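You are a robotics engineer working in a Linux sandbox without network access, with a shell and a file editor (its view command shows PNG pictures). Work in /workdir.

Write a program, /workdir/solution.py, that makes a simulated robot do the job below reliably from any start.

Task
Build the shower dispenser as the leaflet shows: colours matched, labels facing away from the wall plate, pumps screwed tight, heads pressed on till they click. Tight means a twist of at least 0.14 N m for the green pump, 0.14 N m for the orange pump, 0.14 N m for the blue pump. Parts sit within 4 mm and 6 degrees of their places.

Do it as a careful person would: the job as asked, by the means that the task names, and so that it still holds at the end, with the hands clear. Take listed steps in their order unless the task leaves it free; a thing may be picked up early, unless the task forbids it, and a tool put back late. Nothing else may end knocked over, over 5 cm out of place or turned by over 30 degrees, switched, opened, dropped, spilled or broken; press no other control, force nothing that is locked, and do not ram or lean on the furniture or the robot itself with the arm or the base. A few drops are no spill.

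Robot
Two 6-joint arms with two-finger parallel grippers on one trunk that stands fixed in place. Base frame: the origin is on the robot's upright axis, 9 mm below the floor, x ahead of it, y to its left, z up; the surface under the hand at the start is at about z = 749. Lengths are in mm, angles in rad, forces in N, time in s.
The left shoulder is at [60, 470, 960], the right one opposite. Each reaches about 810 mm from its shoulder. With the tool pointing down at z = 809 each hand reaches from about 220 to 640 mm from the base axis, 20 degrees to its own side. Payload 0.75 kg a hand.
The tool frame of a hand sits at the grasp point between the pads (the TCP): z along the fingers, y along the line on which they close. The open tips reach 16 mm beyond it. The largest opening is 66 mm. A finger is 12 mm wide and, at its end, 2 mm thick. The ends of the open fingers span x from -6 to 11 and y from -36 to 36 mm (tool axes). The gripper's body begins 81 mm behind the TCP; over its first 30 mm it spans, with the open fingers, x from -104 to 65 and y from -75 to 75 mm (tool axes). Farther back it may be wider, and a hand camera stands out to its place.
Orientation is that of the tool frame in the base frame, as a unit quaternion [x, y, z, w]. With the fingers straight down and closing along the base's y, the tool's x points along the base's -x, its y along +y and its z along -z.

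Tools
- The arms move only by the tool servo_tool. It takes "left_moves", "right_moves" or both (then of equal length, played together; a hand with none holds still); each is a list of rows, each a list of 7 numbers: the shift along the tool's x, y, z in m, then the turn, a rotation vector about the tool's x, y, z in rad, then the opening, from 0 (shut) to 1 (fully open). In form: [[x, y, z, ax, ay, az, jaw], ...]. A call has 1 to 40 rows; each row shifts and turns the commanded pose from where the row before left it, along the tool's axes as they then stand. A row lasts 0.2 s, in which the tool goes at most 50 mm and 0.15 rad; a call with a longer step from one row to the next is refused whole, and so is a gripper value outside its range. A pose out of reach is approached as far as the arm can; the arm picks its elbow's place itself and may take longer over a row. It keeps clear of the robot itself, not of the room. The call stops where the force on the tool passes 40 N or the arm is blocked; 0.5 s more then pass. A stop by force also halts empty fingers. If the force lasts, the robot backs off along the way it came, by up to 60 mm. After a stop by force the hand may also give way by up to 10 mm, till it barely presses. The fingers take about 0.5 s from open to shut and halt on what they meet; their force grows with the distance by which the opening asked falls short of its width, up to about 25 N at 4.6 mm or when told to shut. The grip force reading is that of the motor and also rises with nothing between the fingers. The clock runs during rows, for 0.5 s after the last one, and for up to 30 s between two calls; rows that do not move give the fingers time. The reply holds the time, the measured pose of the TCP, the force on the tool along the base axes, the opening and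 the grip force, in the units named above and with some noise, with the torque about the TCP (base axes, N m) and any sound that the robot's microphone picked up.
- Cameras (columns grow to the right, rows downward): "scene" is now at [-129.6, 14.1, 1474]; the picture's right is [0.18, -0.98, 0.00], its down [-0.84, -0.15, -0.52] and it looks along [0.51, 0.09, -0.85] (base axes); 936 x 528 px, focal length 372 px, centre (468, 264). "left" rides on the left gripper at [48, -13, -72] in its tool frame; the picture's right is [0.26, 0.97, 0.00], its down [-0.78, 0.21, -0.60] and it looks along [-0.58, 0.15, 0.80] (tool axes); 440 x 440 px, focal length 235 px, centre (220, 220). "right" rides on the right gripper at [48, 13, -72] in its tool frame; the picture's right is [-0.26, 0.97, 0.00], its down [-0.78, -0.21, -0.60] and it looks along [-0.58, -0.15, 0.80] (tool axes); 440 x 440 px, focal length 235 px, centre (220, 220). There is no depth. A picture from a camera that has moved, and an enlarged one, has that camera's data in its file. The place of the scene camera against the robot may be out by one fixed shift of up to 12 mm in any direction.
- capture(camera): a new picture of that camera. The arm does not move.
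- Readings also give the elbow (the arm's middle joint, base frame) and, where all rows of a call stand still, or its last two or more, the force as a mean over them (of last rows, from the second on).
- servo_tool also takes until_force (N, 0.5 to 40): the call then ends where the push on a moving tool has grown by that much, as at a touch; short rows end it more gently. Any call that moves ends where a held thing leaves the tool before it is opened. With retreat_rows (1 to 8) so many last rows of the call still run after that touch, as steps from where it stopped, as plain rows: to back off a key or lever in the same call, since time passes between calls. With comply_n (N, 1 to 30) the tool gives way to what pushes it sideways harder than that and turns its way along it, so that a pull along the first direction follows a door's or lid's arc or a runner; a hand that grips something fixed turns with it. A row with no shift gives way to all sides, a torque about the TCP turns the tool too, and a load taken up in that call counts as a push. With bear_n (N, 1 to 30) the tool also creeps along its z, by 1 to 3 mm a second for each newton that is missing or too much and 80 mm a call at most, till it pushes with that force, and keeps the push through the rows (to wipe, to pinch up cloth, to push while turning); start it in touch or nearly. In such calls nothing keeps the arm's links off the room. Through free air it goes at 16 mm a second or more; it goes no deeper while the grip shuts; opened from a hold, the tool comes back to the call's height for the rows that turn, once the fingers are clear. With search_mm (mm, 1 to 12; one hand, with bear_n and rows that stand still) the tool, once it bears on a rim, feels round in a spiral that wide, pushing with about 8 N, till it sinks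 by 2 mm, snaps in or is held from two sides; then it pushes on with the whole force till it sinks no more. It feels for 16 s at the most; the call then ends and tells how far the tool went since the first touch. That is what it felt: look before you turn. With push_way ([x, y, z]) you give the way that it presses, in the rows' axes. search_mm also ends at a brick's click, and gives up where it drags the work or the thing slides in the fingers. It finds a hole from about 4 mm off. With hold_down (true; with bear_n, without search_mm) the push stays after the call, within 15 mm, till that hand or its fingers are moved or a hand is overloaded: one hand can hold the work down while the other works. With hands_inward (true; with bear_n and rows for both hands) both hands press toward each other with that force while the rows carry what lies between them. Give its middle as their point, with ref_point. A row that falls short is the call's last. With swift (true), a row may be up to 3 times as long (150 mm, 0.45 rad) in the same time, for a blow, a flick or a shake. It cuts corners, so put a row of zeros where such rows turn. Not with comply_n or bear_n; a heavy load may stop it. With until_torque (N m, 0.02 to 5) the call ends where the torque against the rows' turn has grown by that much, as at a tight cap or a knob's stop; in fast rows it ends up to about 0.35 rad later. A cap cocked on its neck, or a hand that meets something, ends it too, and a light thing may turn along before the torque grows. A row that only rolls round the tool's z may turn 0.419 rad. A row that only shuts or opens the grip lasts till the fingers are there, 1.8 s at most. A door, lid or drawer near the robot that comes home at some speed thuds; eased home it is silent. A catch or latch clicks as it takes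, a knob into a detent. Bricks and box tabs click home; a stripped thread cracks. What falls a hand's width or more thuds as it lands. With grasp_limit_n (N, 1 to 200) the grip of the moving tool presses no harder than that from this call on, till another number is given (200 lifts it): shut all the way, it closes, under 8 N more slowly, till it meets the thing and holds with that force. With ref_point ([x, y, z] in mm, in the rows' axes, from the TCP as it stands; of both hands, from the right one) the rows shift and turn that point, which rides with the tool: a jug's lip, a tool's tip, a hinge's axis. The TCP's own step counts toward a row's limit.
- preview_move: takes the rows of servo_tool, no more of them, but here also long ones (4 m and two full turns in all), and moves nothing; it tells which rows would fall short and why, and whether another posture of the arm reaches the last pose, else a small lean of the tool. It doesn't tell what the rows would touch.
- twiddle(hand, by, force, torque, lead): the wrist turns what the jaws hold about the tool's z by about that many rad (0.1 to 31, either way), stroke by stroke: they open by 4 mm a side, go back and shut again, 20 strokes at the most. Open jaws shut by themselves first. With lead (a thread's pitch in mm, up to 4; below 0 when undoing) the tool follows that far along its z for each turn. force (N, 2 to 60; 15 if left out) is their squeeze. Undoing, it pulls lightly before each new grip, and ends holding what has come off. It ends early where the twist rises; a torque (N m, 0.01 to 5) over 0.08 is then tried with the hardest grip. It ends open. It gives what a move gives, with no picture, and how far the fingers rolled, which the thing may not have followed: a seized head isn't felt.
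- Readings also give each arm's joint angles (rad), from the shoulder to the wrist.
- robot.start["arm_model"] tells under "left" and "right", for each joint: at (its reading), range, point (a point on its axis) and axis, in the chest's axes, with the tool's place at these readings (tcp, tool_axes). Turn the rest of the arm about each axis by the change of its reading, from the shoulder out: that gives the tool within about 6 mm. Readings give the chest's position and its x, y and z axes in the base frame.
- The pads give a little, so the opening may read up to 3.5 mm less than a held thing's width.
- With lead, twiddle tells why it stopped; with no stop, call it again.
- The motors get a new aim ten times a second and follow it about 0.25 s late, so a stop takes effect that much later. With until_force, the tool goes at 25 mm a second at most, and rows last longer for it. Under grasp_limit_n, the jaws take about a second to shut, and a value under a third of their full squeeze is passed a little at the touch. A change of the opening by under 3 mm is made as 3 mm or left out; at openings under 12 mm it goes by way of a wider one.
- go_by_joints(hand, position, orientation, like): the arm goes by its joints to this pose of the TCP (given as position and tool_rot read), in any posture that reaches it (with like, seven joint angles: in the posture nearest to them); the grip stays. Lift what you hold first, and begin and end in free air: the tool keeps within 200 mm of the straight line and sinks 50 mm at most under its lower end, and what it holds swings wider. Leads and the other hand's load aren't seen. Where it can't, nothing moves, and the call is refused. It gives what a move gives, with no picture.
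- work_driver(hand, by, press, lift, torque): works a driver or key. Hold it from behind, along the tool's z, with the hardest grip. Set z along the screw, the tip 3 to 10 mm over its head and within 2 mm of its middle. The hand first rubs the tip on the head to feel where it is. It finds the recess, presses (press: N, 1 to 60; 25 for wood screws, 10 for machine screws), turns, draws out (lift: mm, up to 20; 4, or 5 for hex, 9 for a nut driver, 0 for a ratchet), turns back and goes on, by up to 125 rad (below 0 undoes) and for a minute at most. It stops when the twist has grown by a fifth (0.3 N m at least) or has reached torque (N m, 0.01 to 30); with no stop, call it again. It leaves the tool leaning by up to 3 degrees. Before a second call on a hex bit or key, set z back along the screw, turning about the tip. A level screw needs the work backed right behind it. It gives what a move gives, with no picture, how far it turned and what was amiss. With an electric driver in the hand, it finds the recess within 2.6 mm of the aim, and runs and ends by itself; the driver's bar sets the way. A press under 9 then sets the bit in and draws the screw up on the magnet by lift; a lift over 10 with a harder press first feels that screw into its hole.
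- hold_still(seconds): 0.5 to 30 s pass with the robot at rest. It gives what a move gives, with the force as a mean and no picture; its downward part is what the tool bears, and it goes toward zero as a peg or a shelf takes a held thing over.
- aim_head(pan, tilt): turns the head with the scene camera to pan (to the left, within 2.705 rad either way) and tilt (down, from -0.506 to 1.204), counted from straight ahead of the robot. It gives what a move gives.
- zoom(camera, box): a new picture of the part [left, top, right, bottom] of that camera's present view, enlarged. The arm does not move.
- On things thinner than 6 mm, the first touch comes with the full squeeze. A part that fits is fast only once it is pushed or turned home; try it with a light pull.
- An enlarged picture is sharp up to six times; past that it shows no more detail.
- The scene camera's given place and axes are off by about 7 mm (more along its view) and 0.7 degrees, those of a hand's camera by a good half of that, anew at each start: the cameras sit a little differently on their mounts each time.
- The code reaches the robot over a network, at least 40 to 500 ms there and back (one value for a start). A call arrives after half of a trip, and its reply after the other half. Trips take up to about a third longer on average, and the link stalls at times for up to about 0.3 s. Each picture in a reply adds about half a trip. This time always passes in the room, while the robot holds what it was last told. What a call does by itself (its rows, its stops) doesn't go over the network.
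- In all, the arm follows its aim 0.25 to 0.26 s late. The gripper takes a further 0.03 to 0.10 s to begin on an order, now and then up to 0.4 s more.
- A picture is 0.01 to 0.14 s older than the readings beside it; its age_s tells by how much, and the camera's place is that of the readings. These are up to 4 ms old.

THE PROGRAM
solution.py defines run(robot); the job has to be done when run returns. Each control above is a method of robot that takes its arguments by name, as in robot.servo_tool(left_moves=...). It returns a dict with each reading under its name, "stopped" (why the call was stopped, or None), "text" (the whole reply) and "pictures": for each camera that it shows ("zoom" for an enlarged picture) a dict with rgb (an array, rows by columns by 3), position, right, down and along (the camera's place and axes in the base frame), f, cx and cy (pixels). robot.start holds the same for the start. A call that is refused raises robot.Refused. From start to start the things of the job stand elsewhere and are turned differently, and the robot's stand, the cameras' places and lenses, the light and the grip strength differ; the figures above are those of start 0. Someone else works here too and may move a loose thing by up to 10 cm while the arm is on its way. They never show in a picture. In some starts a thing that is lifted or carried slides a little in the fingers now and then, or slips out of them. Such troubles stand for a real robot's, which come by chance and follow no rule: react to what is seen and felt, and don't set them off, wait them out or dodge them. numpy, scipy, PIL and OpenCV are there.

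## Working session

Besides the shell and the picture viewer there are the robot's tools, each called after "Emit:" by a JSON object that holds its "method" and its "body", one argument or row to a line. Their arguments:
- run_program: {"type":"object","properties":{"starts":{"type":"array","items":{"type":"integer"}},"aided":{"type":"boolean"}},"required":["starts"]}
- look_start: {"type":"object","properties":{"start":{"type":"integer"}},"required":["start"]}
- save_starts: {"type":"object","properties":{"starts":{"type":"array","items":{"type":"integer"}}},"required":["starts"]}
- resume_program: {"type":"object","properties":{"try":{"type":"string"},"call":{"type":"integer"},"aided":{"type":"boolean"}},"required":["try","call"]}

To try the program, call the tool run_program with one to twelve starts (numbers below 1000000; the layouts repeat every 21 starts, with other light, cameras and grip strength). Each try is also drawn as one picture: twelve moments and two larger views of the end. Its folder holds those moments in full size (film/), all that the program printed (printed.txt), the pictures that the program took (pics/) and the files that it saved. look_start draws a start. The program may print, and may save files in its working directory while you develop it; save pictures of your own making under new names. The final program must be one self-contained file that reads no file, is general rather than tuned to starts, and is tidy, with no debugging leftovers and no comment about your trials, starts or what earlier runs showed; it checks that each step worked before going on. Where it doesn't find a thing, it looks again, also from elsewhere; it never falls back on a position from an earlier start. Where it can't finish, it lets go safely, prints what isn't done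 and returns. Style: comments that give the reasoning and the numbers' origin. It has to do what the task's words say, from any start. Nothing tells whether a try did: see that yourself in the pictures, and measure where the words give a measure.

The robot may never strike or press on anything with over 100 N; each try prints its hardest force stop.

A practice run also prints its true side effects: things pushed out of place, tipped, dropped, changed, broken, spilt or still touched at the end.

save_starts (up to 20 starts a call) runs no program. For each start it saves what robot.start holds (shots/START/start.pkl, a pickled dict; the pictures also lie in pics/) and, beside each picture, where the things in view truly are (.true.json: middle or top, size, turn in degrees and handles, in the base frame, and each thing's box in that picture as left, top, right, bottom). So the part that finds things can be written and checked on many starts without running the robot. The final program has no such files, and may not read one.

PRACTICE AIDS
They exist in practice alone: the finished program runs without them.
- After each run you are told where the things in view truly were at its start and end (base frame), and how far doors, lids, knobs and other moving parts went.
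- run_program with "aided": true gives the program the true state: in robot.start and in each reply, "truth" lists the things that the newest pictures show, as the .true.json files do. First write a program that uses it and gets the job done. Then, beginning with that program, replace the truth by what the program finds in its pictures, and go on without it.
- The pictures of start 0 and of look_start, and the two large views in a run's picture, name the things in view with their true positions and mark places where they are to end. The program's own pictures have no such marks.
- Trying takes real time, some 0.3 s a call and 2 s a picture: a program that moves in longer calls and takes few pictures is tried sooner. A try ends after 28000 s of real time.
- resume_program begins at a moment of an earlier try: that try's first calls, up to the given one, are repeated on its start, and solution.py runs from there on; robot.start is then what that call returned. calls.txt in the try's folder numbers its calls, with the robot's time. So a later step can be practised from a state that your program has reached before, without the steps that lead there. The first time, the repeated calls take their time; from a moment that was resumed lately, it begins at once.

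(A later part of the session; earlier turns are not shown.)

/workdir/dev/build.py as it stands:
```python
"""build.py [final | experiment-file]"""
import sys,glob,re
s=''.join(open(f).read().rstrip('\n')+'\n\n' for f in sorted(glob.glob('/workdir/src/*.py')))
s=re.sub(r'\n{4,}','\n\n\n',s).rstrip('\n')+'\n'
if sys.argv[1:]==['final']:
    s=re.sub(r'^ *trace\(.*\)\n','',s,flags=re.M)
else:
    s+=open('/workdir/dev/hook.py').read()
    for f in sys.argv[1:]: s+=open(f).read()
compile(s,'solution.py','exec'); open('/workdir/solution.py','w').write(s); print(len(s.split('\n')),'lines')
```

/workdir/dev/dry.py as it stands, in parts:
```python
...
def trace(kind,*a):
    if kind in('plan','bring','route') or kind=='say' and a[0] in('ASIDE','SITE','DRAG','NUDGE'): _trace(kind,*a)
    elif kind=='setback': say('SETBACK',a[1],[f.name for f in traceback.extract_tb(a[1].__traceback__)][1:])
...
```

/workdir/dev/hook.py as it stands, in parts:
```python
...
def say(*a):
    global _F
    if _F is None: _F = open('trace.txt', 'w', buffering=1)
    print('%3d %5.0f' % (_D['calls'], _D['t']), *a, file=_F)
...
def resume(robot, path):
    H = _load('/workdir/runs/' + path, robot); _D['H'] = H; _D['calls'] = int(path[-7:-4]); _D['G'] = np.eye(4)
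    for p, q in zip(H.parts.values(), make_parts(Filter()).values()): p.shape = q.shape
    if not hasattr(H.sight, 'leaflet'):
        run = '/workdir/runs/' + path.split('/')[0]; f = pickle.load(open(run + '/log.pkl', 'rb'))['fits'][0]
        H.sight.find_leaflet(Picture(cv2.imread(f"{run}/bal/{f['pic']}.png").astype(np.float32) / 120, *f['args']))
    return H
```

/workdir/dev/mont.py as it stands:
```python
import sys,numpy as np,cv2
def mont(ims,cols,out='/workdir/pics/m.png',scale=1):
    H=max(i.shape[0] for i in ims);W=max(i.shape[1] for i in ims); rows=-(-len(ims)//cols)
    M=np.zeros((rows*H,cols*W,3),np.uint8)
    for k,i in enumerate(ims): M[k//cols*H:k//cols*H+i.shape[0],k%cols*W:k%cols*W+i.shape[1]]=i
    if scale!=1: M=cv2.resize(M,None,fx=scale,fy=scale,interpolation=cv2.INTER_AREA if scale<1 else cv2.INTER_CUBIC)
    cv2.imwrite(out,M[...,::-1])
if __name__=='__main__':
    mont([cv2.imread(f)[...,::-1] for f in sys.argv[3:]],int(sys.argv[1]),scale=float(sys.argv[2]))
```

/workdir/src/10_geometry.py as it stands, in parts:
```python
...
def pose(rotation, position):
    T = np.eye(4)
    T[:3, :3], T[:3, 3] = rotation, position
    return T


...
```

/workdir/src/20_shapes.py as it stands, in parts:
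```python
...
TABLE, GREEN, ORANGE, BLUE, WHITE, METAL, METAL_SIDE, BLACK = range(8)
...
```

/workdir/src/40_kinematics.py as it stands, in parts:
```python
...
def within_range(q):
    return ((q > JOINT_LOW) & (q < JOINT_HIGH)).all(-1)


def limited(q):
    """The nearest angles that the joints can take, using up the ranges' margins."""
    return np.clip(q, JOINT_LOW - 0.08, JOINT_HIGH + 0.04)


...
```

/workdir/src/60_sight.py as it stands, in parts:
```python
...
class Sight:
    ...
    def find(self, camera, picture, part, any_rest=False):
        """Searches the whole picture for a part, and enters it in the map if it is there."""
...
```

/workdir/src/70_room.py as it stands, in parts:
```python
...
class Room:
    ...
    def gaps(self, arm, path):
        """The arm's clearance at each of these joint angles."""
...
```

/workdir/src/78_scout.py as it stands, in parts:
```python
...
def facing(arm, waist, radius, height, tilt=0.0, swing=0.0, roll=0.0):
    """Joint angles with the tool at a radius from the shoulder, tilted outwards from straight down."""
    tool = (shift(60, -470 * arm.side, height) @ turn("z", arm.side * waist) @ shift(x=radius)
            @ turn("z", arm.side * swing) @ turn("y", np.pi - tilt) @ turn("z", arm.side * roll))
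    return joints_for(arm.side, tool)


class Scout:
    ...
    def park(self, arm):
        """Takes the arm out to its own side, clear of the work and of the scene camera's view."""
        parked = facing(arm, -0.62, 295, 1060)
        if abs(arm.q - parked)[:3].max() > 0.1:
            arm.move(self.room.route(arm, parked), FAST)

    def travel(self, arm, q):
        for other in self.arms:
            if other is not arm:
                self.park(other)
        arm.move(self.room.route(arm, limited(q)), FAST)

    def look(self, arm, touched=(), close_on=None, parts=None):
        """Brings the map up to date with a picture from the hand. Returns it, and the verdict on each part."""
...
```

```bash
cd /workdir && cat src/90_job.py
```

```text
# ---------------------------------------------------------------------------------------------
# The job
# ---------------------------------------------------------------------------------------------

# How each kind of part goes on, in heights above a bottle's bottom, as measured on built-up parts.
#   seat:   where it comes to rest by its own weight
#   rim:    the edge that it has to get past
#   levels: those of its own sections that can catch on that edge, in the order in which they meet it
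#   slack:  how far off the middle it may be there
#   lever:  how far from its middle it can hang on that edge
#   drop:   how far above its seat it is let go, so that the fingertips touch nothing
Fitting = collections.namedtuple("Fitting", "seat rim levels slack lever drop")
PUMP_HOME, PITCH = 129.2, 3.0  # a pump screws down from its seat to here, in three turns
FITTINGS = {"bottle": Fitting(0, LIP - FLOOR, [0], 1.2, 12, 0),
            "plate": Fitting(102.5, MOUTH, [PLATE_UNDERSIDE], 0.7, 75, 0.5),
            "collar": Fitting(119.5, MOUTH, [0], 0.7, 12, 4.5),
            "pump": Fitting(138, MOUTH, [TUBE_END, -21, 0], 1, 12, 1),
            "head": Fitting(PUMP_HOME + STEM_TOP - 4, PUMP_HOME + STEM_TOP, [0], 0.7, 0, 0)}
POCKET_PLAY = np.array([0.4, 0.4, 0.05, 0.005, 0.005, 0.015])
CAP_GRIP = 20.5  # height of the TCP above a cap's lower rim, at which the tips stay clear of the collar
# The twist to screw to (N m): the task's 0.14, the wrist's friction of 0.03, and twice the reading's noise.
TIGHT = 0.25
SPOUT_SLACK = np.radians(2.5)  # under half of the task's 6 degrees
FINISHED_SHAPE = block_shape((-118, -34, 0), (118, 32, 165), TABLE)


class Necks:
    """The frame, level with the bottles' bottoms, that best fits their three mouths as they lean in the pockets."""

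    def __init__(self, bottles):
        self.bottles = bottles

    @property
    def pose(self):
        mouths = np.array([carry(bottle.pose, (0, 0, MOUTH)) for bottle in self.bottles])
        along = turn("z", np.arctan2(*(mouths[2] - mouths[0])[1::-1]))
        misses = mouths @ along[:3, :3] - [(x, 0, MOUTH) for x in STATION.values()]
        return along @ shift(*(misses.min(0) + misses.max(0)) / 2)


class Builder(Handler):
    """The steps of the leaflet. Each can be begun anew after a setback."""

    def __init__(self, robot):
        super().__init__(robot)
        self.bracket, self.site = self.parts["bracket", METAL], Place(self.table, np.eye(4))
        self.destinations[self.bracket] = self.site
        for (kind, material), part in self.parts.items():
            if fitting := FITTINGS.get(kind):
                seat = shift(STATION.get(material, 0), POCKET_Y, FLOOR + fitting.seat)
                self.destinations[part] = Place(self.site, seat, fitting.rim - fitting.seat - fitting.levels[0] + 5)

    def steps(self):
        def each(task, action):
            return [(task.format(name), functools.partial(action, colour)) for colour, name in COLOURS.items()]

        return [("find the parts", self.take_stock), ("stand the bracket within reach", self.place_bracket),
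                *each("put the {} bottle in", self.fit_bottle), ("put the neck plate on", self.fit_plate),
                *each("put the {} collar on", self.fit_collar), *each("put the {} pump in", self.fit_pump),
                *each("screw the {} pump tight", self.screw_pump), *each("press the {} head on", self.fit_head)]

    def persist(self, task, action):
        """Tries a step until it works, freeing the hands after each setback. Returns whether it did."""
        for _ in range(7):
            try:
                action()
                trace("stage", self, task)
                return True
            except Setback as setback:
                print(f"Trying to {task}: {setback}")
                trace("setback", self, setback)
            for arm in 2 * self.arms:
                with contextlib.suppress(Setback):
                    if arm.held:
                        self.free_hand(arm)
        return False

    def take_stock(self):
        self.survey()
        for arm in self.arms[::-1]:
            self.calibrate(arm)
        for part in self.parts.values():
            # What stays hidden now is looked for again when its turn comes, with fewer things on the table.
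            with contextlib.suppress(Setback):
                if not part.known:
                    self.search(part)

    def can_take(self, part, items):
        planner = Planner(self.room, part, None, grasps_for(part.kind))
        return (planner.costs(Place(part, np.eye(4)), items) + planner.dislike).min() < 6

    def choose_site(self):
        """The best pose for the bracket on the table. One hand has to point straight down over every pocket,
        to screw and to press; the other should reach there too, and few things should have to make way."""
        bracket, table = self.bracket, self.table.pose
        poses = level_poses(np.arange(280, 560, 20), np.arange(-440, 441, 20), full_circle(24))
        pockets = carry_each(poses, np.array([(x, 0, 0) for x in STATION.values()]))
        radii = np.array([np.linalg.norm((pockets - arm.model.shoulder[:3, 3])[..., :2], axis=-1) for arm in self.arms])
        keep = (radii.max(2).min(0) < 510) & (radii.min((0, 2)) > 300)
        poses, costs = poses[keep], np.maximum(radii.max((0, 2)) - 700, 0)[keep] / 35
        outline = carry_each(table @ poses, grid(np.linspace(-118, 118, 9), (-32, 0, 32), (10,)))
        fixed = self.room.items(*self.sight.loose())
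        costs[(clearance(fixed, outline, 70) < 0) | (self.sight.inside_rim(outline).min(1) < 55)] = np.inf
        for part in self.clearable(bracket):
            crowding = 1 / (1 + np.exp(clearance([part.item], outline, 55 if part.kind == "plate" else 40) / 6))
            costs += crowding * (RELAY_COST if self.can_take(part, self.room.items(part)) else 2 * CLEARING_COST)
        planner = Planner(self.room, bracket, None, grasps_for("bracket"))
        taking = planner.costs(Place(bracket, np.eye(4)), fixed)
        putting = np.array([reach_costs(arm, bracket, (table @ poses)[:, None] @ planner.tools, LIFT) for arm in self.arms])
        costs += np.minimum((taking + putting).min((0, 2)), taking.min() + putting.min((0, 2)) + CLEARING_COST)
        trace("say", "SITE", costs.min(), poses[costs.argmin()][:2, 3], np.degrees(heading(poses[costs.argmin()])))
        if not np.isfinite(costs.min()):
            raise Setback("there is no place to take the bracket to")
        return poses[costs.argmin()]

    def crowds_site(self, part):
        """Whether the part lies where the dispenser will stand, or so close that no hand will get at it."""
        finished = FINISHED_SHAPE, self.site.pose
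        if clearance([finished], carry(part.pose, part.shape.skin), 30 if part.kind == "bottle" else 15) < 0:
            return True
        fixed = self.room.items(self.bracket, *self.sight.loose())
        return part.kind != "bottle" and self.can_take(part, fixed) and not self.can_take(part, [*fixed, finished])

    def place_bracket(self):
        bracket = self.bracket
        bracket.movable, self.room.reserved = True, []
        if bracket in self.lost or not bracket.known:
            self.search(bracket)
        self.site.local = self.choose_site()
        self.room.reserved = [(bracket, (FINISHED_SHAPE, self.site.pose))]
        for part in self.clearable(bracket):
            if self.crowds_site(part):
                self.put_aside(part)
        self.set_down(*self.bring(bracket, self.site))
        bracket.movable = False

    def shaken(self):
        """Tells the map that the dispenser was touched, so that its parts may have shifted within their play."""
        self.kalman.loosen(self.bracket, 0.2 * TOUCHED)
        for part in self.sight.known():
            if part.holder is self.bracket:
                self.kalman.loosen(part, POCKET_PLAY)

    def look_ahead(self, arm, holder):
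        """Sees how the load sits in the fingers, and that the part that is to take it is still there."""
        verdicts = self.check_grip(arm, [holder])
        if verdicts[holder] is False and not any(verdicts[other] for other in verdicts if other.footing is self.bracket):
            raise Setback(f"the {holder.name} is not where it was")

    def look_from_beside(self, arm, place, entry, holder):
        """A small part hides the rim below it, which has its own colour, so the hand steps back to see both."""
        rim, hover = shift(z=entry) @ place.pose, self.above(arm, place, entry + 20)
        tools = np.array([shift(40 * np.cos(a), 40 * np.sin(a)) @ hover for a in full_circle(12)])
        low_in_picture = [unit((inverse(tool @ arm.camera.local) @ rim)[:3, 3])[1] for tool in tools]
        beside = tools[np.argmin(low_in_picture + FAR * ~within_range(arm.model.solve(tools)))]
        arm.move([limited(arm.model.solve(tool)) for tool in (hover, beside)], 2 * SLOW)
        self.look_ahead(arm, holder)
        self.check_grip(arm, close_on=np.vstack([arm.held.surroundings(4), carry(rim, 20 * CUBE - (0, 0, 20))]))
        arm.move([limited(arm.model.solve(self.above(arm, place, entry + height))) for height in (20, 10)], SLOW)

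    def feed(self, arm, place, level, holder):
        """Lowers the held part until its section at this level is past the rim.

        The arm lands about as far off as the parts have play. So it hops: it lines up just above the
        rim, dips, and sees by how deep the part got whether it has to hop again.
        """
        part = arm.held
        fitting = FITTINGS[part.kind]
        entry = fitting.rim - fitting.seat - level
        for hop in range(9):
            arm.move(arm.line_to(self.above(arm, place, entry + 10)), SLOW)
            if part.kind not in ("collar", "head"):
                self.look_ahead(arm, holder)
            elif hop % 2 == 0:
                self.look_from_beside(arm, place, entry, holder)
            # After three misses the map itself may be off, so the aim spirals outwards.
            nudge = shift(*0.25 * max(hop - 2, 0) * np.array([np.cos(2.4 * hop), np.sin(2.4 * hop)]))
            point = carry(part.local, (0, 0, level))
            home_in(arm, nudge @ self.above(arm, place, entry + 3), fitting.slack, point)
            arm.move([arm.nearest(nudge @ self.above(arm, place, entry - 7), point)], CREEP, touching=True)
            self.shaken()
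            if fitting.lever:
                self.check_grip(arm, parts=[part])
            depth = entry + place.pose[2, 3] - part.pose[2, 3] - lean(part.pose) * fitting.lever
            trace("say", "FEED", part.name, part.pose[:3, 3] - place.pose[:3, 3] - (0, 0, entry), np.degrees(lean(part.pose)).round(1), "depth %.1f" % depth)
            if depth > 2.3:
                return
        raise Setback(f"the {part.name} does not go in")

    def inspect(self, part, arm=None):
        """Whether a part of the dispenser is seen where the map has it, by this hand or else from two other sides."""
        eyes = []
        while len(eyes) < 3:
            if eyes or not arm:
                arm = self.view(carry(part.pose, part.shape.skin), 140 + part.shape.reach, eyes)
            eyes.append(arm.camera.pose[:3, 3])
            if self.look(arm, [part])[1][part] or self.look(arm, [part], part.surroundings(12))[1][part]:
                return True
        return False

    def sits_near(self, part, holder, place, arm=None):
        """Whether the part is seen at its place or stuck on the way there. If so, it rides on its holder in the map."""
        last = part.pose
        for height, sigma in ((0, [1.5, 1.5, 2, 0.03, 0.03, 0.08]), (min(place.travel, 30) / 2, [4, 4, 10, 0.15, 0.15, 0.2])):
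            self.kalman.reset(part, holder, inverse(holder.pose) @ shift(z=height) @ place.pose, sigma)
            if self.inspect(part, None if height else arm):
                self.lost.discard(part)
                return True
        self.kalman.reset(part, None, last, MOVED)
        self.lost.add(part)
        return False

    def fit(self, part, holder, base, local):
        """Puts a part on at a pose in the base's frame, and sees that it sits there."""
        fitting, place = FITTINGS[part.kind], Place(base, local, self.destinations[part].travel)
        # A part that left the fingers right above its place may have fallen into it.
        fell = part in self.lost and np.linalg.norm((part.pose - place.pose)[:2, 3]) < 20
        if not (fell and self.sits_near(part, holder, place)):
            arm, place = self.bring(part, place)
            with venture(arm):
                for level in fitting.levels:
                    self.feed(arm, place, level, holder)
                arm.move(arm.line_to(self.above(arm, place, fitting.drop)), CREEP, touching=True)
            trace("say", "DOWN", part.pose[:3, 3] - place.pose[:3, 3])
            self.release(arm)
            self.lost.add(part)
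            self.shaken()
            withdraw(arm)
            if not self.sits_near(part, holder, place, arm):
                raise Setback(f"the {part.name} is not at its place")
        miss = inverse(place.pose) @ part.pose
        trace("say", "RESULT", part.name, to_twist(miss) * (1, 1, 1, 57, 57, 57))
        if abs(miss[:3, 3]).max() > 4 or lean(miss) > np.radians(8):
            raise Setback(f"the {part.name} does not sit right")
        self.kalman.pin(part, holder, inverse(holder.pose) @ place.pose, [0.7, 0.7, 0.4, 0.008, 0.008, FREE])

    def fit_bottle(self, colour):
        bottle = self.parts["bottle", colour]
        if not any(part.holder is self.bracket for part in self.sight.known()):
            self.survey()
            if np.linalg.norm(to_twist(inverse(self.site.pose) @ self.bracket.pose) * np.repeat((1, 75), 3)) > 30:
                self.place_bracket()
        self.fit(bottle, self.bracket, self.bracket, self.destinations[bottle].local)
        label = carry(bottle.pose, grid(np.linspace(-16, 16, 5), [-23], np.linspace(55, 100, 5)))
        camera = self.view(label, 200).camera
        picture = self.sight.picture(camera, bottle.surroundings(20))
        shown = picture.label_at(picture.pixels(carry(inverse(camera.pose), label)))
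        trace("say", "LABEL", (shown == colour).mean(), (shown == BLACK).mean())
        if (shown == colour).sum() > 0.6 * (shown != BLACK).sum():
            bottle.local = bottle.local @ turn("z", np.pi)
            raise Setback(f"the label of the {bottle.name} faces the wall plate")

    def fit_plate(self):
        necks = Necks([self.parts["bottle", colour] for colour in COLOURS])
        self.fit(self.parts["plate", METAL], self.bracket, necks, shift(z=FITTINGS["plate"].seat))

    def fit_collar(self, colour):
        bottle = self.parts["bottle", colour]
        self.fit(self.parts["collar", colour], bottle, bottle, shift(z=FITTINGS["collar"].seat))

    def fit_pump(self, colour):
        bottle = self.parts["bottle", colour]
        self.fit(self.parts["pump", colour], bottle, bottle, shift(z=FITTINGS["pump"].seat))

    def from_above(self, part, headings):
        """The arm and the attitude, among these headings, that best point straight down over a part."""
        attitudes = np.array([turn("z", a) @ turn("y", np.pi) for a in headings])
        q = np.array([arm.model.solve(shift(*carry(part.pose, (0, 0, 30))) @ attitudes) for arm in self.arms])
        number, choice = np.unravel_index((strain(q) + FAR * ~within_range(q)).argmin(), q.shape[:2])
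        return self.arms[number], attitudes[choice]

    def wound_back(self, arm, pump):
        """The tool's pose on the pump's cap, with the wrist rolled anticlockwise nearly to its stop."""
        cap = shift(*carry(pump.pose, (0, 0, CAP_GRIP)))
        tools = np.array([cap @ turn("z", a) @ turn("y", np.pi) for a in full_circle(72)])
        return tools[abs(arm.model.solve(tools)[:, 5] + arm.side * 2.85).argmin()]

    @staticmethod
    def tighten(arm):
        """Turns on in small steps, bearing down so that the dispenser does not turn along. Returns the twist reached."""
        arm.play([arm.q] * 3, touching=True, pushes=[3, 6, 8])
        for _ in range(9):
            twists = []
            for angle in (0.04, 0, 0):
                arm.roll(angle)
                twists.append(arm.twist)
            trace("say", "TWIST", *np.round(twists, 2))
            if np.mean(twists) > TIGHT:
                break
        return np.mean(twists)

    def screw_pump(self, colour):
        """Screws a pump down in strokes of nearly a turn, until the twist rises with its cap on the collar."""
        pump, stroke = self.parts["pump", colour], 5.7
        arm = self.from_above(pump, full_circle(4))[0]
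        arm.jaw = 48
        self.travel(arm, arm.model.solve(shift(z=50) @ self.wound_back(arm, pump)))
        if self.look(arm, [pump])[1][pump] is False and not self.inspect(pump):
            raise Setback(f"the {pump.name} is not where it was")
        with venture(arm):
            for _ in range(6):
                tool = self.wound_back(arm, pump)
                arm.move([arm.model.solve(shift(z=22) @ tool)], FAST)
                settle(arm, tool, 0.9, (0, 0, 10))
                arm.set_jaw(0)
                if arm.opening < 29:
                    raise Setback(f"the fingers missed the {pump.name}")
                end = arm.nearest(shift(z=-PITCH * stroke / (2 * np.pi)) @ arm.model.pose, (0, 0, 10))
                end[5] = arm.q[5] + arm.side * stroke
                resisted = arm.play(np.linspace(arm.q, end, MOST_ROWS + 1)[1:], touching=True, until_torque=0.1)
                twist = self.tighten(arm) if resisted or arm.twist > 0.15 else 0
                arm.play([arm.q], touching=True)
                arm.set_jaw(48)
                arm.move(arm.line_to(shift(z=25) @ arm.model.pose), SLOW)
                self.shaken()
                self.kalman.loosen(pump, [0.2, 0.2, 3, 0.005, 0.005, 0])
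                self.look(arm, [pump])
                trace("say", "SCREW", pump.name, pump.local[:3, 3], resisted and resisted[:20], "%.2f" % twist)
                if twist > TIGHT and pump.local[2, 3] < PUMP_HOME + 2.5:
                    return withdraw(arm)
        raise Setback(f"the {pump.name} does not get tight")

    def spout_error(self, head):
        """How far the spout is turned from facing straight away from the wall plate."""
        return heading(inverse(self.bracket.pose) @ head.pose)

    def look_down_on(self, head):
        """Brings a hand, pointing straight down, to above a head, and sees how that is turned."""
        arm, attitude = self.from_above(head, heading(head.pose) + np.pi * np.array([-0.5, 0.5]))
        arm.jaw = 50
        self.travel(arm, arm.model.solve(shift(*carry(head.pose, (0, 0, 60))) @ attitude))
        self.look(arm, [head])
        if not self.look(arm, close_on=head.surroundings(15))[1][head] and not self.inspect(head):
            self.kalman.hand_over(head, None)
            self.lost.add(head)
            raise Setback(f"the {head.name} is not on its pump")
        trace("say", "SPOUT", head.name, "%.1f" % np.degrees(self.spout_error(head)), head.local[:3, 3])
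        return arm, attitude

    def turn_spout(self, arm, attitude, head):
        """Turns a head that sits loosely on its stem; once it has clicked, it is locked to the pump."""
        error, arm.jaw = self.spout_error(head), 36
        with venture(arm):
            settle(arm, shift(*carry(head.pose, (0, 0, TIP_REACH + 4))) @ attitude, 0.8, (0, 0, 10))
            arm.set_jaw(0)
            arm.move([arm.q + arm.side * error * np.eye(6)[5]], CREEP, touching=True)
            arm.set_jaw(36)
        arm.move(arm.line_to(shift(z=40) @ arm.model.pose), SLOW)
        head.local = head.local @ turn("z", -error)
        self.kalman.loosen(head, [0.1, 0.1, 0.5, 0.005, 0.005, 0.08])
        self.shaken()

    def press(self, arm, attitude, head):
        """Presses on a head with the nearly shut fingertips, harder and harder, until its click is heard."""
        tool = shift(*carry(head.pose, (0, 0, HEAD_TOP))) @ attitude @ shift(*-TIPS)
        arm.set_jaw(6)
        with venture(arm):
            settle(arm, shift(z=3) @ tool, 1)
            arm.move([arm.nearest(shift(z=-1) @ tool, TIPS)], CREEP, touching=True)
        tool = shift(*carry(arm.model.pose, TIPS) - carry(tool, TIPS)) @ tool
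        for push in range(4, 38, 3):
            # The wrist takes back what the big joints give sideways, which would tip the dispenser over.
            level = shift(z=arm.model.pose[2, 3] - tool[2, 3]) @ tool
            q = np.r_[arm.model.solve(level)[:3], arm.nearest(level, TIPS, wrist_only=True)[3:]]
            stopped = arm.play([q] * 2, touching=True, pushes=(push - 1.5, push))
            clicked = re.search("heard.*(snap|click)", arm.reply["text"])
            trace("say", "PRESS", push, carry(arm.model.pose, TIPS) - carry(tool, TIPS), arm.reply[arm.name + "_ft_force"])
            if clicked or stopped or np.linalg.norm((carry(arm.model.pose, TIPS) - carry(tool, TIPS))[:2]) > 7:
                break
        if not stopped:
            arm.play([q] * 3, touching=True, pushes=(0.6 * push, 0.3 * push, 1))
        arm.move(arm.line_to(shift(z=25) @ tool), SLOW)
        self.kalman.loosen(head, [0.1, 0.1, 4, 0.005, 0.005, 0.03])
        self.shaken()
        return clicked

    def fit_head(self, colour):
        head, pump = self.parts["head", colour], self.parts["pump", colour]
        if head.holder is not pump:
            facing_out = turn("z", heading(inverse(pump.pose) @ self.bracket.pose))
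            self.fit(head, pump, pump, shift(z=FITTINGS["head"].seat - PUMP_HOME) @ facing_out)
        for _ in range(4):
            arm, attitude = self.look_down_on(head)
            if abs(self.spout_error(head)) < SPOUT_SLACK:
                break
            self.turn_spout(arm, attitude, head)
        else:
            raise Setback(f"the spout of the {head.name} does not come round")
        if not self.press(arm, attitude, head):
            raise Setback(f"the {head.name} has not clicked")
        self.look_down_on(head)


def run(robot):
    builder = Builder(robot)
    steps = builder.steps()
    while steps and builder.persist(*steps[0]):
        del steps[0]
    for arm in builder.arms:
        builder.persist(f"take the {arm.name} hand away", functools.partial(builder.park, arm))
    print("Not done: " + ", ".join(task for task, _ in steps) if steps else "The dispenser is built.")
```

```bash
cd /workdir && ls runs | tail -30; ls runs/038_start8 | head -20; cat dev/dry.py; cat dev/hook.py
```

```text
022_start0
023_start0
024_start0
025_start0
026_start0
027_start0
028_start0
029_start0
030_start0
031_start0
032_start0
033_start0
034_start0
034_start9
035_start1
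035_start2
035_start3
035_start4
037_start15
037_start16
038_start10
038_start11
038_start12
038_start13
038_start14
038_start4
038_start5
038_start6
038_start7
038_start8
bal
calls.txt
film
film.png
log.pkl
pics
printed.txt
solution.py
state_073.pkl
trace.txt
"""dry.py state... : runs the planning of the whole job with a perfect robot and perfect sight"""
import glob,sys,pickle,time,types,os,re
sys.path.insert(0,'/workdir/dev')
from mont import mont
for _f in sorted(glob.glob('/workdir/src/*.py'))+['/workdir/dev/hook.py']: exec(compile(open(_f).read(),_f,'exec'))
OUT=[]
def say(*a): OUT.append(' '.join(str(x) for x in a))
_trace=trace
def trace(kind,*a):
    if kind in('plan','bring','route') or kind=='say' and a[0] in('ASIDE','SITE','DRAG','NUDGE'): _trace(kind,*a)
    elif kind=='setback': say('SETBACK',a[1],[f.name for f in traceback.extract_tb(a[1].__traceback__)][1:])
def _play(s,path,touching=False,pushes=0.0,**o):
    s.model.q=np.array(path[-1]); s.model._located=None; s.aim=s.q
    if not s.held and s.jaw>0: s.reply[s.name+'_opening']=s.jaw
def _roll(s,a):
    if s.jaw>0: s.reply[s.name+'_opening']=s.jaw
    elif not s.held: s.reply[s.name+'_opening']=_D.get('W',34)
Arm.play,Arm.roll=_play,_roll
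_grip=Handler.grip
def _grip2(s,arm,part,grasp,*a,**k): _D['W']=grasp.width; return _grip(s,arm,part,grasp,*a,**k)
Handler.grip=_grip2
class _Pic:
    def pixels(s,p): return p
    def label_at(s,p): return np.full(len(p),WHITE)
Sight.picture=lambda s,*a,**k:_Pic(); Sight.follow=lambda s,*a,**k:True; Sight.find=lambda s,*a,**k:False
Scout.survey=lambda s:([s.park(a) for a in s.arms],_Pic())[1]; Sight.clues=lambda s,*a:np.zeros((0,3))
def _screw(s,c):
    p=s.parts['pump',c]; arm=s.from_above(p,full_circle(4))[0]; s.travel(arm,arm.model.solve(shift(z=50)@s.wound_back(arm,p))); p.local[2,3]=PUMP_HOME
Builder.screw_pump=_screw; Builder.press=lambda s,*a:True
def top(H,sc=.8,title='',extra=()):
    im=np.full((int(620*sc),int(1340*sc),3),200,np.uint8)
    px=lambda P:np.c_[(670-P[:,1])*sc,(800-P[:,0])*sc].astype(np.int32)
    cv2.polylines(im,[px(H.sight.table_rim)],True,(0,0,0))
    for y in(470,-470): cv2.circle(im,tuple(px(np.array([[60,y]]))[0].tolist()),int(590*sc),(255,255,0))
    cv2.line(im,*[tuple(v.tolist()) for v in px(carry(H.sight.fixtures()[1][1],[(0,-210,0),(0,210,0)]))],(255,255,255))
    for p in sorted(H.sight.known(),key=lambda p:carry(p.pose,p.shape.skin)[:,2].max()):
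        for u,v in px(carry(p.pose,np.vstack([p.shape.skin,p.shape.points]))): cv2.circle(im,(int(u),int(v)),1,{1:(0,150,0),2:(255,120,0),3:(0,0,255),4:(255,255,255),5:(70,70,70)}[p.material],-1)
    for P in extra:
        for u,v in px(P): cv2.circle(im,(int(u),int(v)),1,(255,0,0),-1)
    cv2.putText(im,title,(4,20),0,.7,(255,0,0),2); return im
def state(name):
    f=sorted(glob.glob('/workdir/runs/*%s/state_*.pkl'%name),key=lambda f:(-int(f.split('/')[3][:3]),int(f.split('_')[-1][:-4])))[0][14:] if '/' not in name else name
    H=resume(None,f); 
    for a in H.arms: a.reply=dict(a.reply)
    return H
def dry(H,first=1):
    OUT.clear()
    for task,action in H.steps()[first:]:
        try: action()
        except Setback as e:
            trace('setback',H,e)
            if 'head' not in task: return task
if __name__=='__main__':
    ims=[]
    for name in sys.argv[1:]:
        H=state(name); t=time.time(); a=top(H,.5,name); r=dry(H)
        print(name,'FAILED '+r if r else 'ok','%.0fs'%(time.time()-t),'relays',sum(' relay ' in l for l in OUT),*[l.strip()[:int(os.environ.get('W',110))]+';' for l in OUT if re.search('ASIDE|SETBACK|SITE|TIGHT|DRAG|NUDGE',l)])
        if os.environ.get('V'): print('\n'.join(OUT))


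# ---- dev hooks ----
import pickle, time, traceback, os
np.set_printoptions(precision=1, suppress=True, linewidth=200)
_D = dict(calls=0, pics=0, log=[], fits=[], truth={}, t=0, fl=[])
_COL = {'shampoo':1,'conditioner':2,'body':3,'green':1,'orange':2,'blue':3,'dispenser':METAL,'neck':METAL}
_F = None
def say(*a):
    global _F
    if _F is None: _F = open('trace.txt', 'w', buffering=1)
    print('%3d %5.0f' % (_D['calls'], _D['t']), *a, file=_F)
def _deg(v): return np.r_[v[:3], np.degrees(v[3:])]
def _nm(p): return (p.name[0] if p.material <= 3 else '') + p.kind[:2]
class _Logged:
    def __init__(s, robot): s._r = robot; s.start = robot.start; s.Refused = robot.Refused
    def __getstate__(s): return {'x': 1}
    def __setstate__(s, d): pass
    def __getattr__(s, n):
        if n.startswith('_'): raise AttributeError(n)
        def f(**k):
            _D['calls'] += 1
            r = getattr(s._r, n)(**k); _D['t'] = r.get('t', _D['t'])
            for t in r.get('truth', []) or []:
                w = t['name'].split()
                if w[-1] != 'leaflet': _D['truth'][w[-1], _COL[w[0]]] = dict(t, call=_D['calls'])
            _D['log'].append((n, k, {a: b for a, b in r.items() if a != 'pictures'}))
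            extra = [l for l in r['text'].split('\n') if not l.startswith(('t:', 'left_', 'right_', 'chest', 'head pan', 'left joints', 'right joints'))]
            if n not in ('capture', 'zoom') and (extra or r['stopped']): say('   <', n, r['stopped'], extra)
            return r
        return f
def trace(kind, *a):
    if kind == 'raw':
        pic, bal, f, c, fg = a; pic.id = '%03d' % _D['calls']; os.makedirs('bal', exist_ok=True)
        cv2.imwrite('bal/%s.png' % pic.id, np.clip(bal * 120 + .5, 0, 255).astype(np.uint8), [cv2.IMWRITE_PNG_COMPRESSION, 1]); pic.args = (f, c, fg)
    elif kind in ('follow', 'found'):
        cam, pic, part, fit = a
        if fit.seen > 0:
            names = {id(p.shape): k for k, p in _D['H'].parts.items()}
            _D['fits'].append(dict(kind=kind, pic=pic.id, args=pic.args, cam=cam.name, part=(part.kind, part.material), guess=fit.guess, cov=fit.covariance, pose=fit.pose, held=part.holder is not None,
                quality=fit.quality, seen=fit.seen, surprise=fit.surprise, campose=cam.pose, q=cam.holder.q if cam.holder else None, others=[(names.get(id(s)), T) for s, T in fit.others]))
            if fit.seen > 40: _D['fl'].append('%s%s:%.2f' % ('+' if kind == 'found' else '', _nm(part), fit.quality) + ('!%.0f' % fit.surprise if fit.surprise > 12 else ''))
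    elif kind == 'look':
        H, arm, v = a
        say('  look', arm.name[0] if arm else 's', ' '.join(_D['fl']), *(['LOST', [_nm(p) for p in v if v[p] is False]] if False in v.values() else []), *(['in hand', _deg(to_twist(inverse(_D['G']) @ inverse(arm.held.local)))] if arm and arm.held else [])); _D['fl'].clear()
    elif kind == 'play':
        arm, q, r, touching = a; qr = np.delete(r[arm.name + '_joint angles'], 2); A = chain(arm.side, q)[2]; B = chain(arm.side, qr)[2]
        _D['log'][-1][2].update(want=q, aim=arm.aim.copy(), way=arm.way.copy(), touching=touching)
        say('    mv', arm.name[0], 'T' if touching else ' ', B[:3, 3].round(0), 'miss', B[:3, 3] - A[:3, 3], ((qr - q) * 1e3).round().astype(int), 'F', np.round(r[arm.name + '_ft_force']).astype(int), 'op', r[arm.name + '_opening'])
    elif kind == 'plan':
        H, part, arm, g, c = a; tool = part.pose @ g.tool
        say(' plan', part.name, arm.name, 'w', g.width, 'at', tool[:3, 3], 'tilt %.0f' % np.degrees(np.pi - lean(tool)), 'q', arm.model.solve(tool), 'cost %.1f' % c)
    elif kind == 'gripped':
        H, part, arm, g = a; _D['G'] = g.tool; say(' gripped', part.name, arm.opening, 'of', g.width, 'force', arm.reply[arm.name + '_gripper_force'])
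    elif kind == 'bring':
        H, part, arm, place, goal = a; say(' bring', part.name, 'GOAL' if goal else 'relay', place.pose[:3, 3], '%.0f' % np.degrees(heading(place.pose)))
    elif kind == 'stage':
        H, name = a; say('STAGE', name, 'cpu %.0f' % time.process_time()); 
        try: pickle.dump(_dump(H), open('state_%03d.pkl' % _D['calls'], 'wb'))
        except Exception as e: say('no state', e)
    elif kind == 'say': say(' ', *a)
    elif kind == 'route':
        if a[0] > 0.4: say('  TIGHT route %.2f' % a[0])
    elif kind == 'setback':
        say('SETBACK', a[1], [f.name for f in traceback.extract_tb(a[1].__traceback__)][1:]); trace('stage', a[0], 'setback')
def _dump(o, memo=None):
    import io
    class P(pickle.Pickler):
        def persistent_id(s, x):
            if isinstance(x, _Logged): return 'robot'
            if isinstance(x, type) and globals().get(x.__name__) is x and x.__name__ != 'Rotation': return x.__name__
            for n in ('DECK', 'LEAFLET'):
                if x is globals()[n]: return n
    b = io.BytesIO(); P(b).dump(o); return b.getvalue()
def _load(path, robot):
    import io
    class U(pickle.Unpickler):
        def persistent_load(s, n): return robot if n == 'robot' else globals()[n]
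    return U(io.BytesIO(pickle.load(open(path, 'rb')))).load()
_init = Scout.__init__
def _init2(s, robot): _D['H'] = s; _init(s, robot)
Scout.__init__ = _init2
_run = run
def run(robot):
    robot = _Logged(robot)
    try: (globals().get('experiment') or _run)(robot)
    except Exception: say(traceback.format_exc()); print(traceback.format_exc()[-700:])
    finally: pickle.dump(dict(log=_D['log'], fits=_D['fits']), open('log.pkl', 'wb'))

def resume(robot, path):
    H = _load('/workdir/runs/' + path, robot); _D['H'] = H; _D['calls'] = int(path[-7:-4]); _D['G'] = np.eye(4)
    for p, q in zip(H.parts.values(), make_parts(Filter()).values()): p.shape = q.shape
    if not hasattr(H.sight, 'leaflet'):
        run = '/workdir/runs/' + path.split('/')[0]; f = pickle.load(open(run + '/log.pkl', 'rb'))['fits'][0]
        H.sight.find_leaflet(Picture(cv2.imread(f"{run}/bal/{f['pic']}.png").astype(np.float32) / 120, *f['args']))
    return H
```

Emit:
{"method": "look_start", "body": {
  "start": 8
}}

```text
t: 0.0
left_position: [275.0, 87.7, 1059.4]
left_tool_rot: [0.002, 1.0, 0.007, -0.004]
left_ft_force: [-0.9, 0.3, 1.0]
left_wrist_torque: [-0.01, 0.04, 0.0]
left_opening: 66.0
left_gripper_force: 0.0
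left_joint angles: [1.058, 0.291, 0.0, 1.182, 0.0, 1.684, 1.054]
left_elbow: [130.0, 344.9, 1230.0]
right_position: [395.2, -470.6, 1035.0]
right_tool_rot: [-0.001, 1.0, 0.0, -0.007]
right_ft_force: [-0.9, 0.0, -0.4]
right_wrist_torque: [-0.03, 0.09, -0.03]
right_opening: 66.0
right_gripper_force: 0.0
right_joint angles: [-0.002, -0.066, 0.0, 1.733, 0.0, 1.491, -0.003]
right_elbow: [99.1, -469.9, 1262.9]
chest position: [-0.1, 0.1, 960.0]
chest axes: [[1.0, 0.0, 0.0], [0.0, 1.0, 0.0], [0.0, 0.0, 1.0]]
head pan, tilt: [-0.349, 1.007]
pictures: runs/039_start8/pics/000_scene.png, runs/039_start8/pics/000_right.png, runs/039_start8/pics/000_left.png
```

View /workdir/runs/039_start8/pics/000_scene.png

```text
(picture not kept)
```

View /workdir/runs/039_start8/pics/000_right.png

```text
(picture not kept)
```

```bash
cd /workdir && ls runs/038_start8/film runs/038_start8/bal; grep -n "SEARCH\|look" runs/038_start8/trace.txt | cut -c1-170 | tail -40; cat dev/mont.py; cat dev/lay.py | head -40
```

```text
runs/038_start8/bal:
006.png
012.png
014.png
016.png
018.png
020.png
022.png
025.png
027.png
029.png
031.png
033.png
040.png
042.png
044.png
046.png
049.png
051.png
054.png
056.png
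058.png
060.png
062.png
064.png
066.png
068.png
071.png
073.png

runs/038_start8/film:
00_0s.png
01_9s.png
02_38s.png
03_48s.png
04_65s.png
05_84s.png
06_99s.png
07_113s.png
08_136s.png
09_146s.png
10_168s.png
11_180s.png
9: 18    41   look r +bhe:0.69 br:0.76 pl:0.40 pl:0.47 opu:0.71 bpu:0.68
11: 20    48   look r bbo:0.22 bbo:0.23 br:0.71 pl:0.58 LOST ['bbo']
13: 22    52   look r +bbo:0.81 bpu:0.69 ghe:0.83
16: 25    60   look l gbo:0.86!12 obo:0.86 gco:0.74 oco:0.80 bco:0.78
18: 27    66   look l obo:0.82 bbo:0.74 pl:0.51 gco:0.85 oco:0.83
20: 29    68   look l gbo:0.87 obo:0.74 pl:0.40 pl:0.46 gco:0.76 oco:0.82
22: 31    76   look l bbo:0.56 br:0.65 pl:0.39 pl:0.49
24: 33    78   look l gbo:0.81 obo:0.72 bbo:0.54 oco:0.59 bco:0.79
26: 40    84   look s gbo:0.87 obo:0.87 bbo:0.76 br:0.77 pl:0.81 opu:0.83 bpu:0.80 gco:0.87 oco:0.87 bco:0.87 ghe:0.85 ohe:0.83 LOST ['gpu']
27: 40    84   SEARCH green pump [ 552.5 -491.2  751.6]
29: 42    92   look r bhe:0.17 bhe:0.00 LOST ['bhe']
30: 42    92   SEARCH green pump [ 676.2 -277.5  751.6]
32: 44    96   look r bhe:0.03 bhe:0.03 LOST ['bhe']
33: 44    96   SEARCH green pump [556.2 -63.8 751.6]
35: 46   100   look r bbo:0.76 br:0.70 opu:0.69 ghe:0.86
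36: 46   100   SEARCH green pump [672.5 266.2 751.6]
39: 49   110   look l gbo:0.69 bbo:0.67
40: 49   110   SEARCH green pump [413.8 262.5 751.6]
42: 51   113   look l gbo:0.60 obo:0.73 bbo:0.81 pl:0.70 gco:0.78 oco:0.69
43: 51   113   SEARCH green pump [ 698.8 -191.2  751.6]
46: 54   125   look r bbo:0.82 br:0.66 ghe:0.85
47: 54   125   SEARCH green pump [608.8  90.  751.6]
48: 54   125   SEARCH green pump [ 683.8 -296.2  751.6]
50: 56   129   look r br:0.57
51: 56   129   SEARCH green pump [ 462.5 -378.8  751.6]
53: 58   136   look r bpu:0.82 ghe:0.60
54: 58   136   SEARCH green pump [312.5  82.5 751.6]
56: 60   142   look r gbo:0.85 obo:0.78 bbo:0.77 pl:0.72 gco:0.85
57: 60   142   SEARCH green pump [ 563.8 -165.   751.6]
59: 62   146   look r br:0.77 ghe:0.83
60: 62   146   SEARCH green pump [ 432.5 -498.8  751.6]
62: 64   152   look r bpu:0.74 ghe:0.81 ohe:0.86 bhe:0.29 bhe:0.70!13
63: 64   152   SEARCH green pump [ 361.2 -101.2  751.6]
65: 66   157   look r bbo:0.83 br:0.45 pl:0.71 ghe:0.84
66: 66   157   SEARCH green pump [ 698.8 -191.2  751.6]
68: 68   162   look r br:0.71
69: 68   162   SEARCH green pump [545.   18.8 751.6]
72: 71   174   look l bbo:0.86 br:0.76 ghe:0.77
73: 71   174   SEARCH green pump [368.8 378.8 751.6]
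75: 73   180   look l gbo:0.79 obo:0.82 gco:0.58 oco:0.76
import sys,numpy as np,cv2
def mont(ims,cols,out='/workdir/pics/m.png',scale=1):
    H=max(i.shape[0] for i in ims);W=max(i.shape[1] for i in ims); rows=-(-len(ims)//cols)
    M=np.zeros((rows*H,cols*W,3),np.uint8)
    for k,i in enumerate(ims): M[k//cols*H:k//cols*H+i.shape[0],k%cols*W:k%cols*W+i.shape[1]]=i
    if scale!=1: M=cv2.resize(M,None,fx=scale,fy=scale,interpolation=cv2.INTER_AREA if scale<1 else cv2.INTER_CUBIC)
    cv2.imwrite(out,M[...,::-1])
if __name__=='__main__':
    mont([cv2.imread(f)[...,::-1] for f in sys.argv[3:]],int(sys.argv[1]),scale=float(sys.argv[2]))
from lib import *
import json
def truth_of(s):
    T={}
    for f in glob.glob(f'/workdir/shots/{s}/pics/*.true.json'):
        j=json.load(open(f)); j=j if isinstance(j,list) else j['things']
        for t in j: T[tkey(t)]=t
    return T
if __name__=='__main__':
    print(list(truth_of(0).values())[8])
    ims=[]
    for s in range(20):
        d=pickle.load(open(f'shots/{s}/start.pkl','rb'))['pictures']['scene']; T=truth_of(s); z=T['bracket',METAL]['foot_top_z'][0] if ('bracket',METAL) in T else 741
        g=grid(np.arange(830,170,-3.),np.arange(690,-690,-3.)); P=carry(inverse(camera_pose(d)),np.c_[g,0*g[:,0]+z+8]); uv=(P[:,:2]/P[:,2:]*d['f']+(d['cx'],d['cy'])).reshape(220,460,2).astype(np.float32)
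        im=cv2.remap(d['rgb'],uv,None,cv2.INTER_LINEAR)
        for y in(470,-470):
            cv2.circle(im,(int((690-y)/3),int((830-60)/3)),int(560/3),(255,255,0),1)
        cv2.putText(im,str(s),(4,20),0,.7,(255,0,0),2); ims.append(im)
    mont(ims,4)
```

View /workdir/runs/038_start8/film.png

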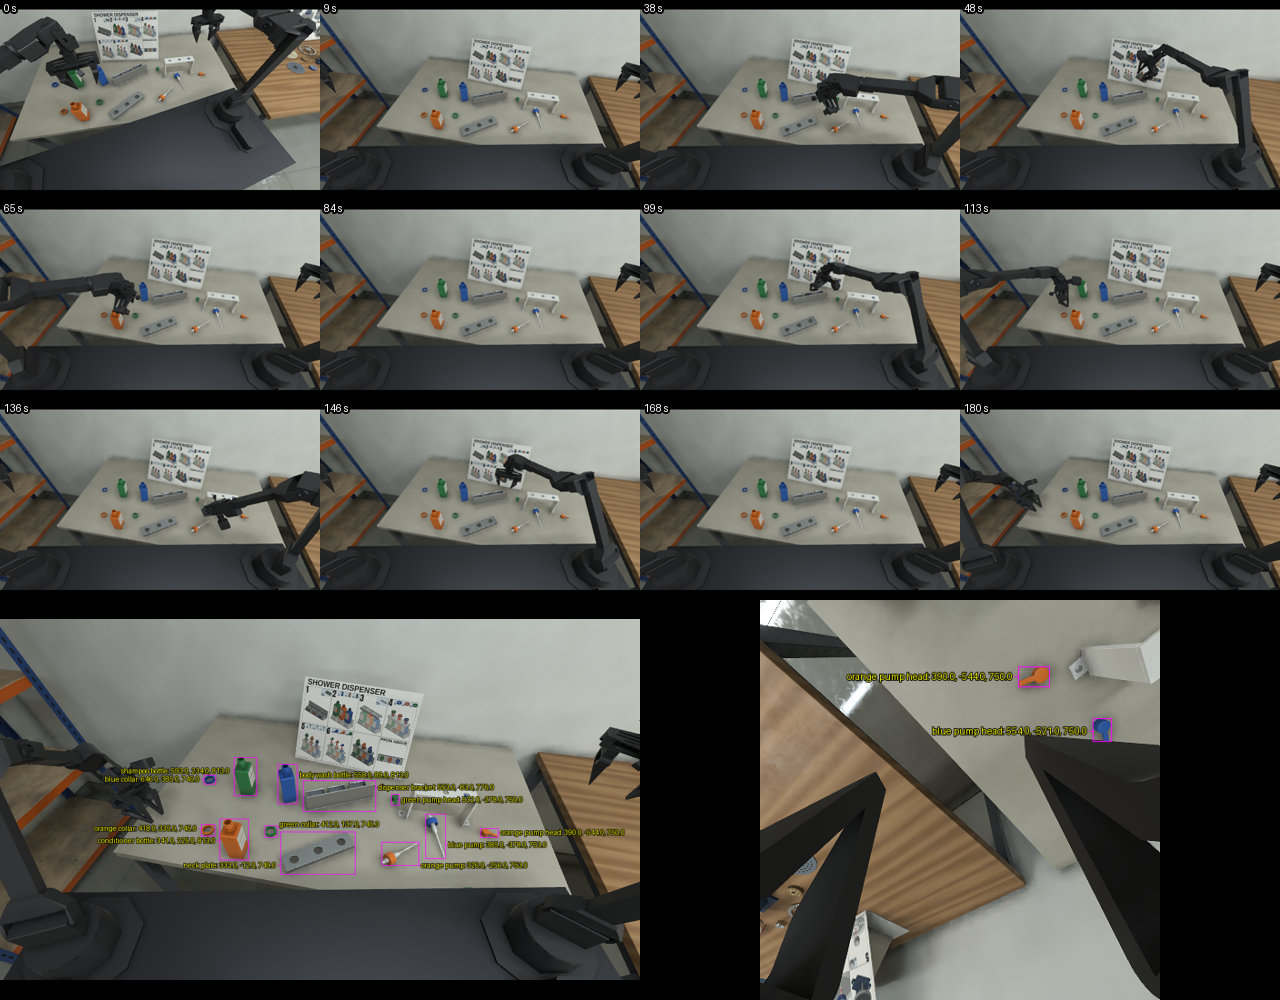

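```bash
cd /workdir && cat > dev/e21.py <<'E'
def experiment(robot):
    H = resume(robot, '038_start8/state_073.pkl')
    H.park(H.arms[0])
    arm = H.arms[1]; z = H.table.pose[2, 3]
    part = H.parts['pump', GREEN]
    for waist, radius, h, tilt, swing, roll in ((0.05, 280, 200, -0.1, 0, 0), (0.05, 300, 120, -0.35, 0, 0), (0.55, 330, 150, 0.0, 0, 0.7)):
        q = facing(arm, waist, radius, z + h, tilt, swing, roll)
        say('q', q.round(2), within_range(q), H.room.gaps(arm, [limited(q)]))
        H.travel(arm, q)
        pic, v = H.look(arm)
        say(H.sight.find(arm.camera, pic, part), part.pose)
    trace('stage', H, 'x')
E
python3 dev/build.py dev/e21.py
```

```text
2546 lines
```

Emit:
{"method": "resume_program", "body": {
  "try": "038_start8",
  "call": 73,
  "aided": true
}}

```text
start 8: the program ran to its end; ended at 192 s after 7 calls; force stops 0; side effects: none; picture: runs/040_start8/film.png
truly, at the start (base frame, mm): dispenser bracket middle [553.0, -83.0, 776.0], turned 104.0 degrees; shampoo bottle middle [593.0, 234.0, 813.0], turned -6.0 degrees; green collar middle [412.0, 137.0, 745.0], turned -20.0 degrees; conditioner bottle middle [341.0, 225.0, 813.0], turned -8.0 degrees; orange collar middle [418.0, 335.0, 745.0], turned -57.0 degrees; body wash bottle middle [558.0, 89.0, 813.0], turned -165.0 degrees; blue collar middle [646.0, 385.0, 745.0], turned -7.0 degrees; neck plate middle [333.0, -12.0, 749.0], turned 113.0 degrees; green pump head middle [532.0, -278.0, 750.0], turned -99.0 degrees; orange pump middle [326.0, -256.0, 753.0], turned -58.0 degrees; orange pump head middle [390.0, -544.0, 750.0], turned -32.0 degrees; blue pump middle [385.0, -378.0, 753.0], turned -175.0 degrees; blue pump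 head middle [554.0, -521.0, 750.0], turned 70.0 degrees
truly, at the end (base frame, mm): dispenser bracket middle [553.0, -83.0, 776.0], turned 104.0 degrees; shampoo bottle middle [593.0, 234.0, 813.0], turned -6.0 degrees; green collar middle [412.0, 137.0, 745.0], turned -20.0 degrees; conditioner bottle middle [341.0, 225.0, 813.0], turned -8.0 degrees; orange collar middle [418.0, 335.0, 745.0], turned -57.0 degrees; body wash bottle middle [558.0, 89.0, 813.0], turned -165.0 degrees; blue collar middle [646.0, 385.0, 745.0], turned -7.0 degrees; neck plate middle [333.0, -12.0, 749.0], turned 113.0 degrees; green pump head middle [532.0, -278.0, 750.0], turned -99.0 degrees; orange pump middle [326.0, -256.0, 753.0], turned -58.0 degrees; orange pump head middle [390.0, -544.0, 750.0], turned -32.0 degrees; blue pump middle [385.0, -378.0, 753.0], turned -175.0 degrees; blue pump head middle [554.0, -521.0, 750.0], turned 70.0 degrees
```

```bash
cd /workdir && cat runs/040_start8/trace.txt | cut -c1-200; cat runs/040_start8/printed.txt; python3 dev/mont.py 3 1 runs/040_start8/bal/*.png
```

```text
 74   185     mv l   [ 300.  641. 1059.] miss [-0.1 -0.8 -0.7] [ 4 -1  3 -3 -1 -5] F [8 6 3] op 66.0
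 74   185 q [ 0.1 -0.1  2.1 -0.   1.2 -0. ] True [30.]
 75   187     mv r   [ 339. -456.  942.] miss [-0.4  0.2  2.1] [ 2 -5 -3 -2  7  0] F [ 2 -1  5] op 66.0
 76   187   look r opu:0.69 bpu:0.74 ohe:0.82 bhe:0.27 bhe:0.37
 76   187 False [[1. 0. 0. 0.]
 [0. 1. 0. 0.]
 [0. 0. 1. 0.]
 [0. 0. 0. 1.]]
 76   187 q [0.1 0.3 2.  0.  1.2 0. ] True [30.]
 77   189     mv r   [ 357. -455.  859.] miss [-2.4 -0.4 -1. ] [-3 -1  8  3 -2 -7] F [-10   1   1] op 66.0
 78   189   look r opu:0.69 bpu:0.73 ohe:0.77
 78   189 False [[1. 0. 0. 0.]
 [0. 1. 0. 0.]
 [0. 0. 1. 0.]
 [0. 0. 0. 1.]]
 78   189 q [0.6 0.1 2.1 0.  1.  0.7] True [30.]
 79   192     mv r   [ 344. -298.  889.] miss [ 2.3 -0.3 -0.3] [-2  7 -8 -5  2 -5] F [11  6 -3] op 66.0
 80   192   look r opu:0.74 bpu:0.74 ghe:0.84 bhe:0.33 bhe:0.53
 80   192 False [[1. 0. 0. 0.]
 [0. 1. 0. 0.]
 [0. 0. 1. 0.]
 [0. 0. 0. 1.]]
 80   192 STAGE x cpu 1
```

View /workdir/pics/m.png

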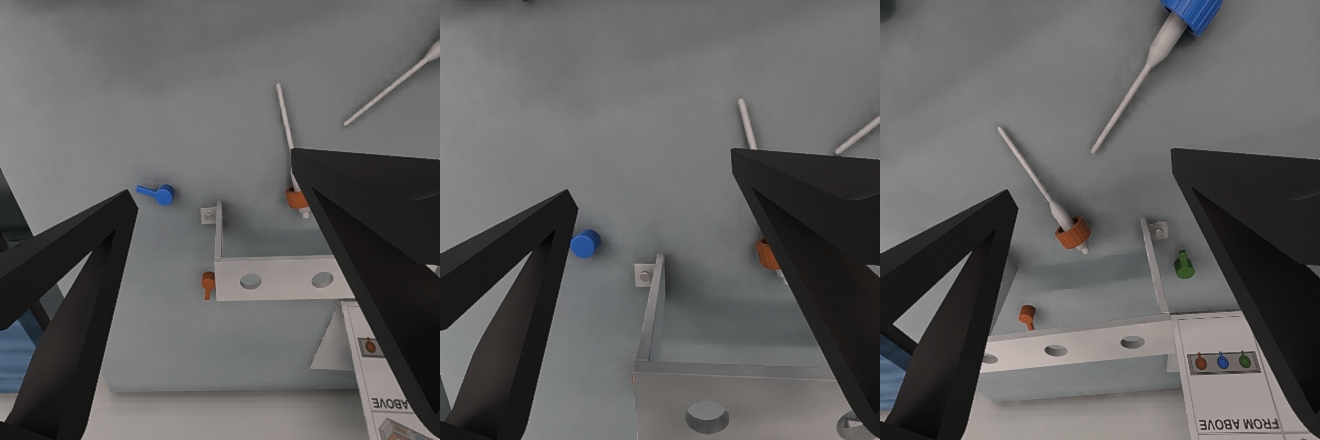

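```bash
cd /workdir && sed -i 's/in ((0.05, 280, 200, -0.1, 0, 0), .*/in ((0.05, 280, 200, -0.1, 0, 2.8), (0.05, 270, 100, -0.2, 0, 2.8), (0.75, 300, 150, 0.0, 0, 2.8)):/' dev/e21.py && python3 dev/build.py dev/e21.py
```

```text
2546 lines
```

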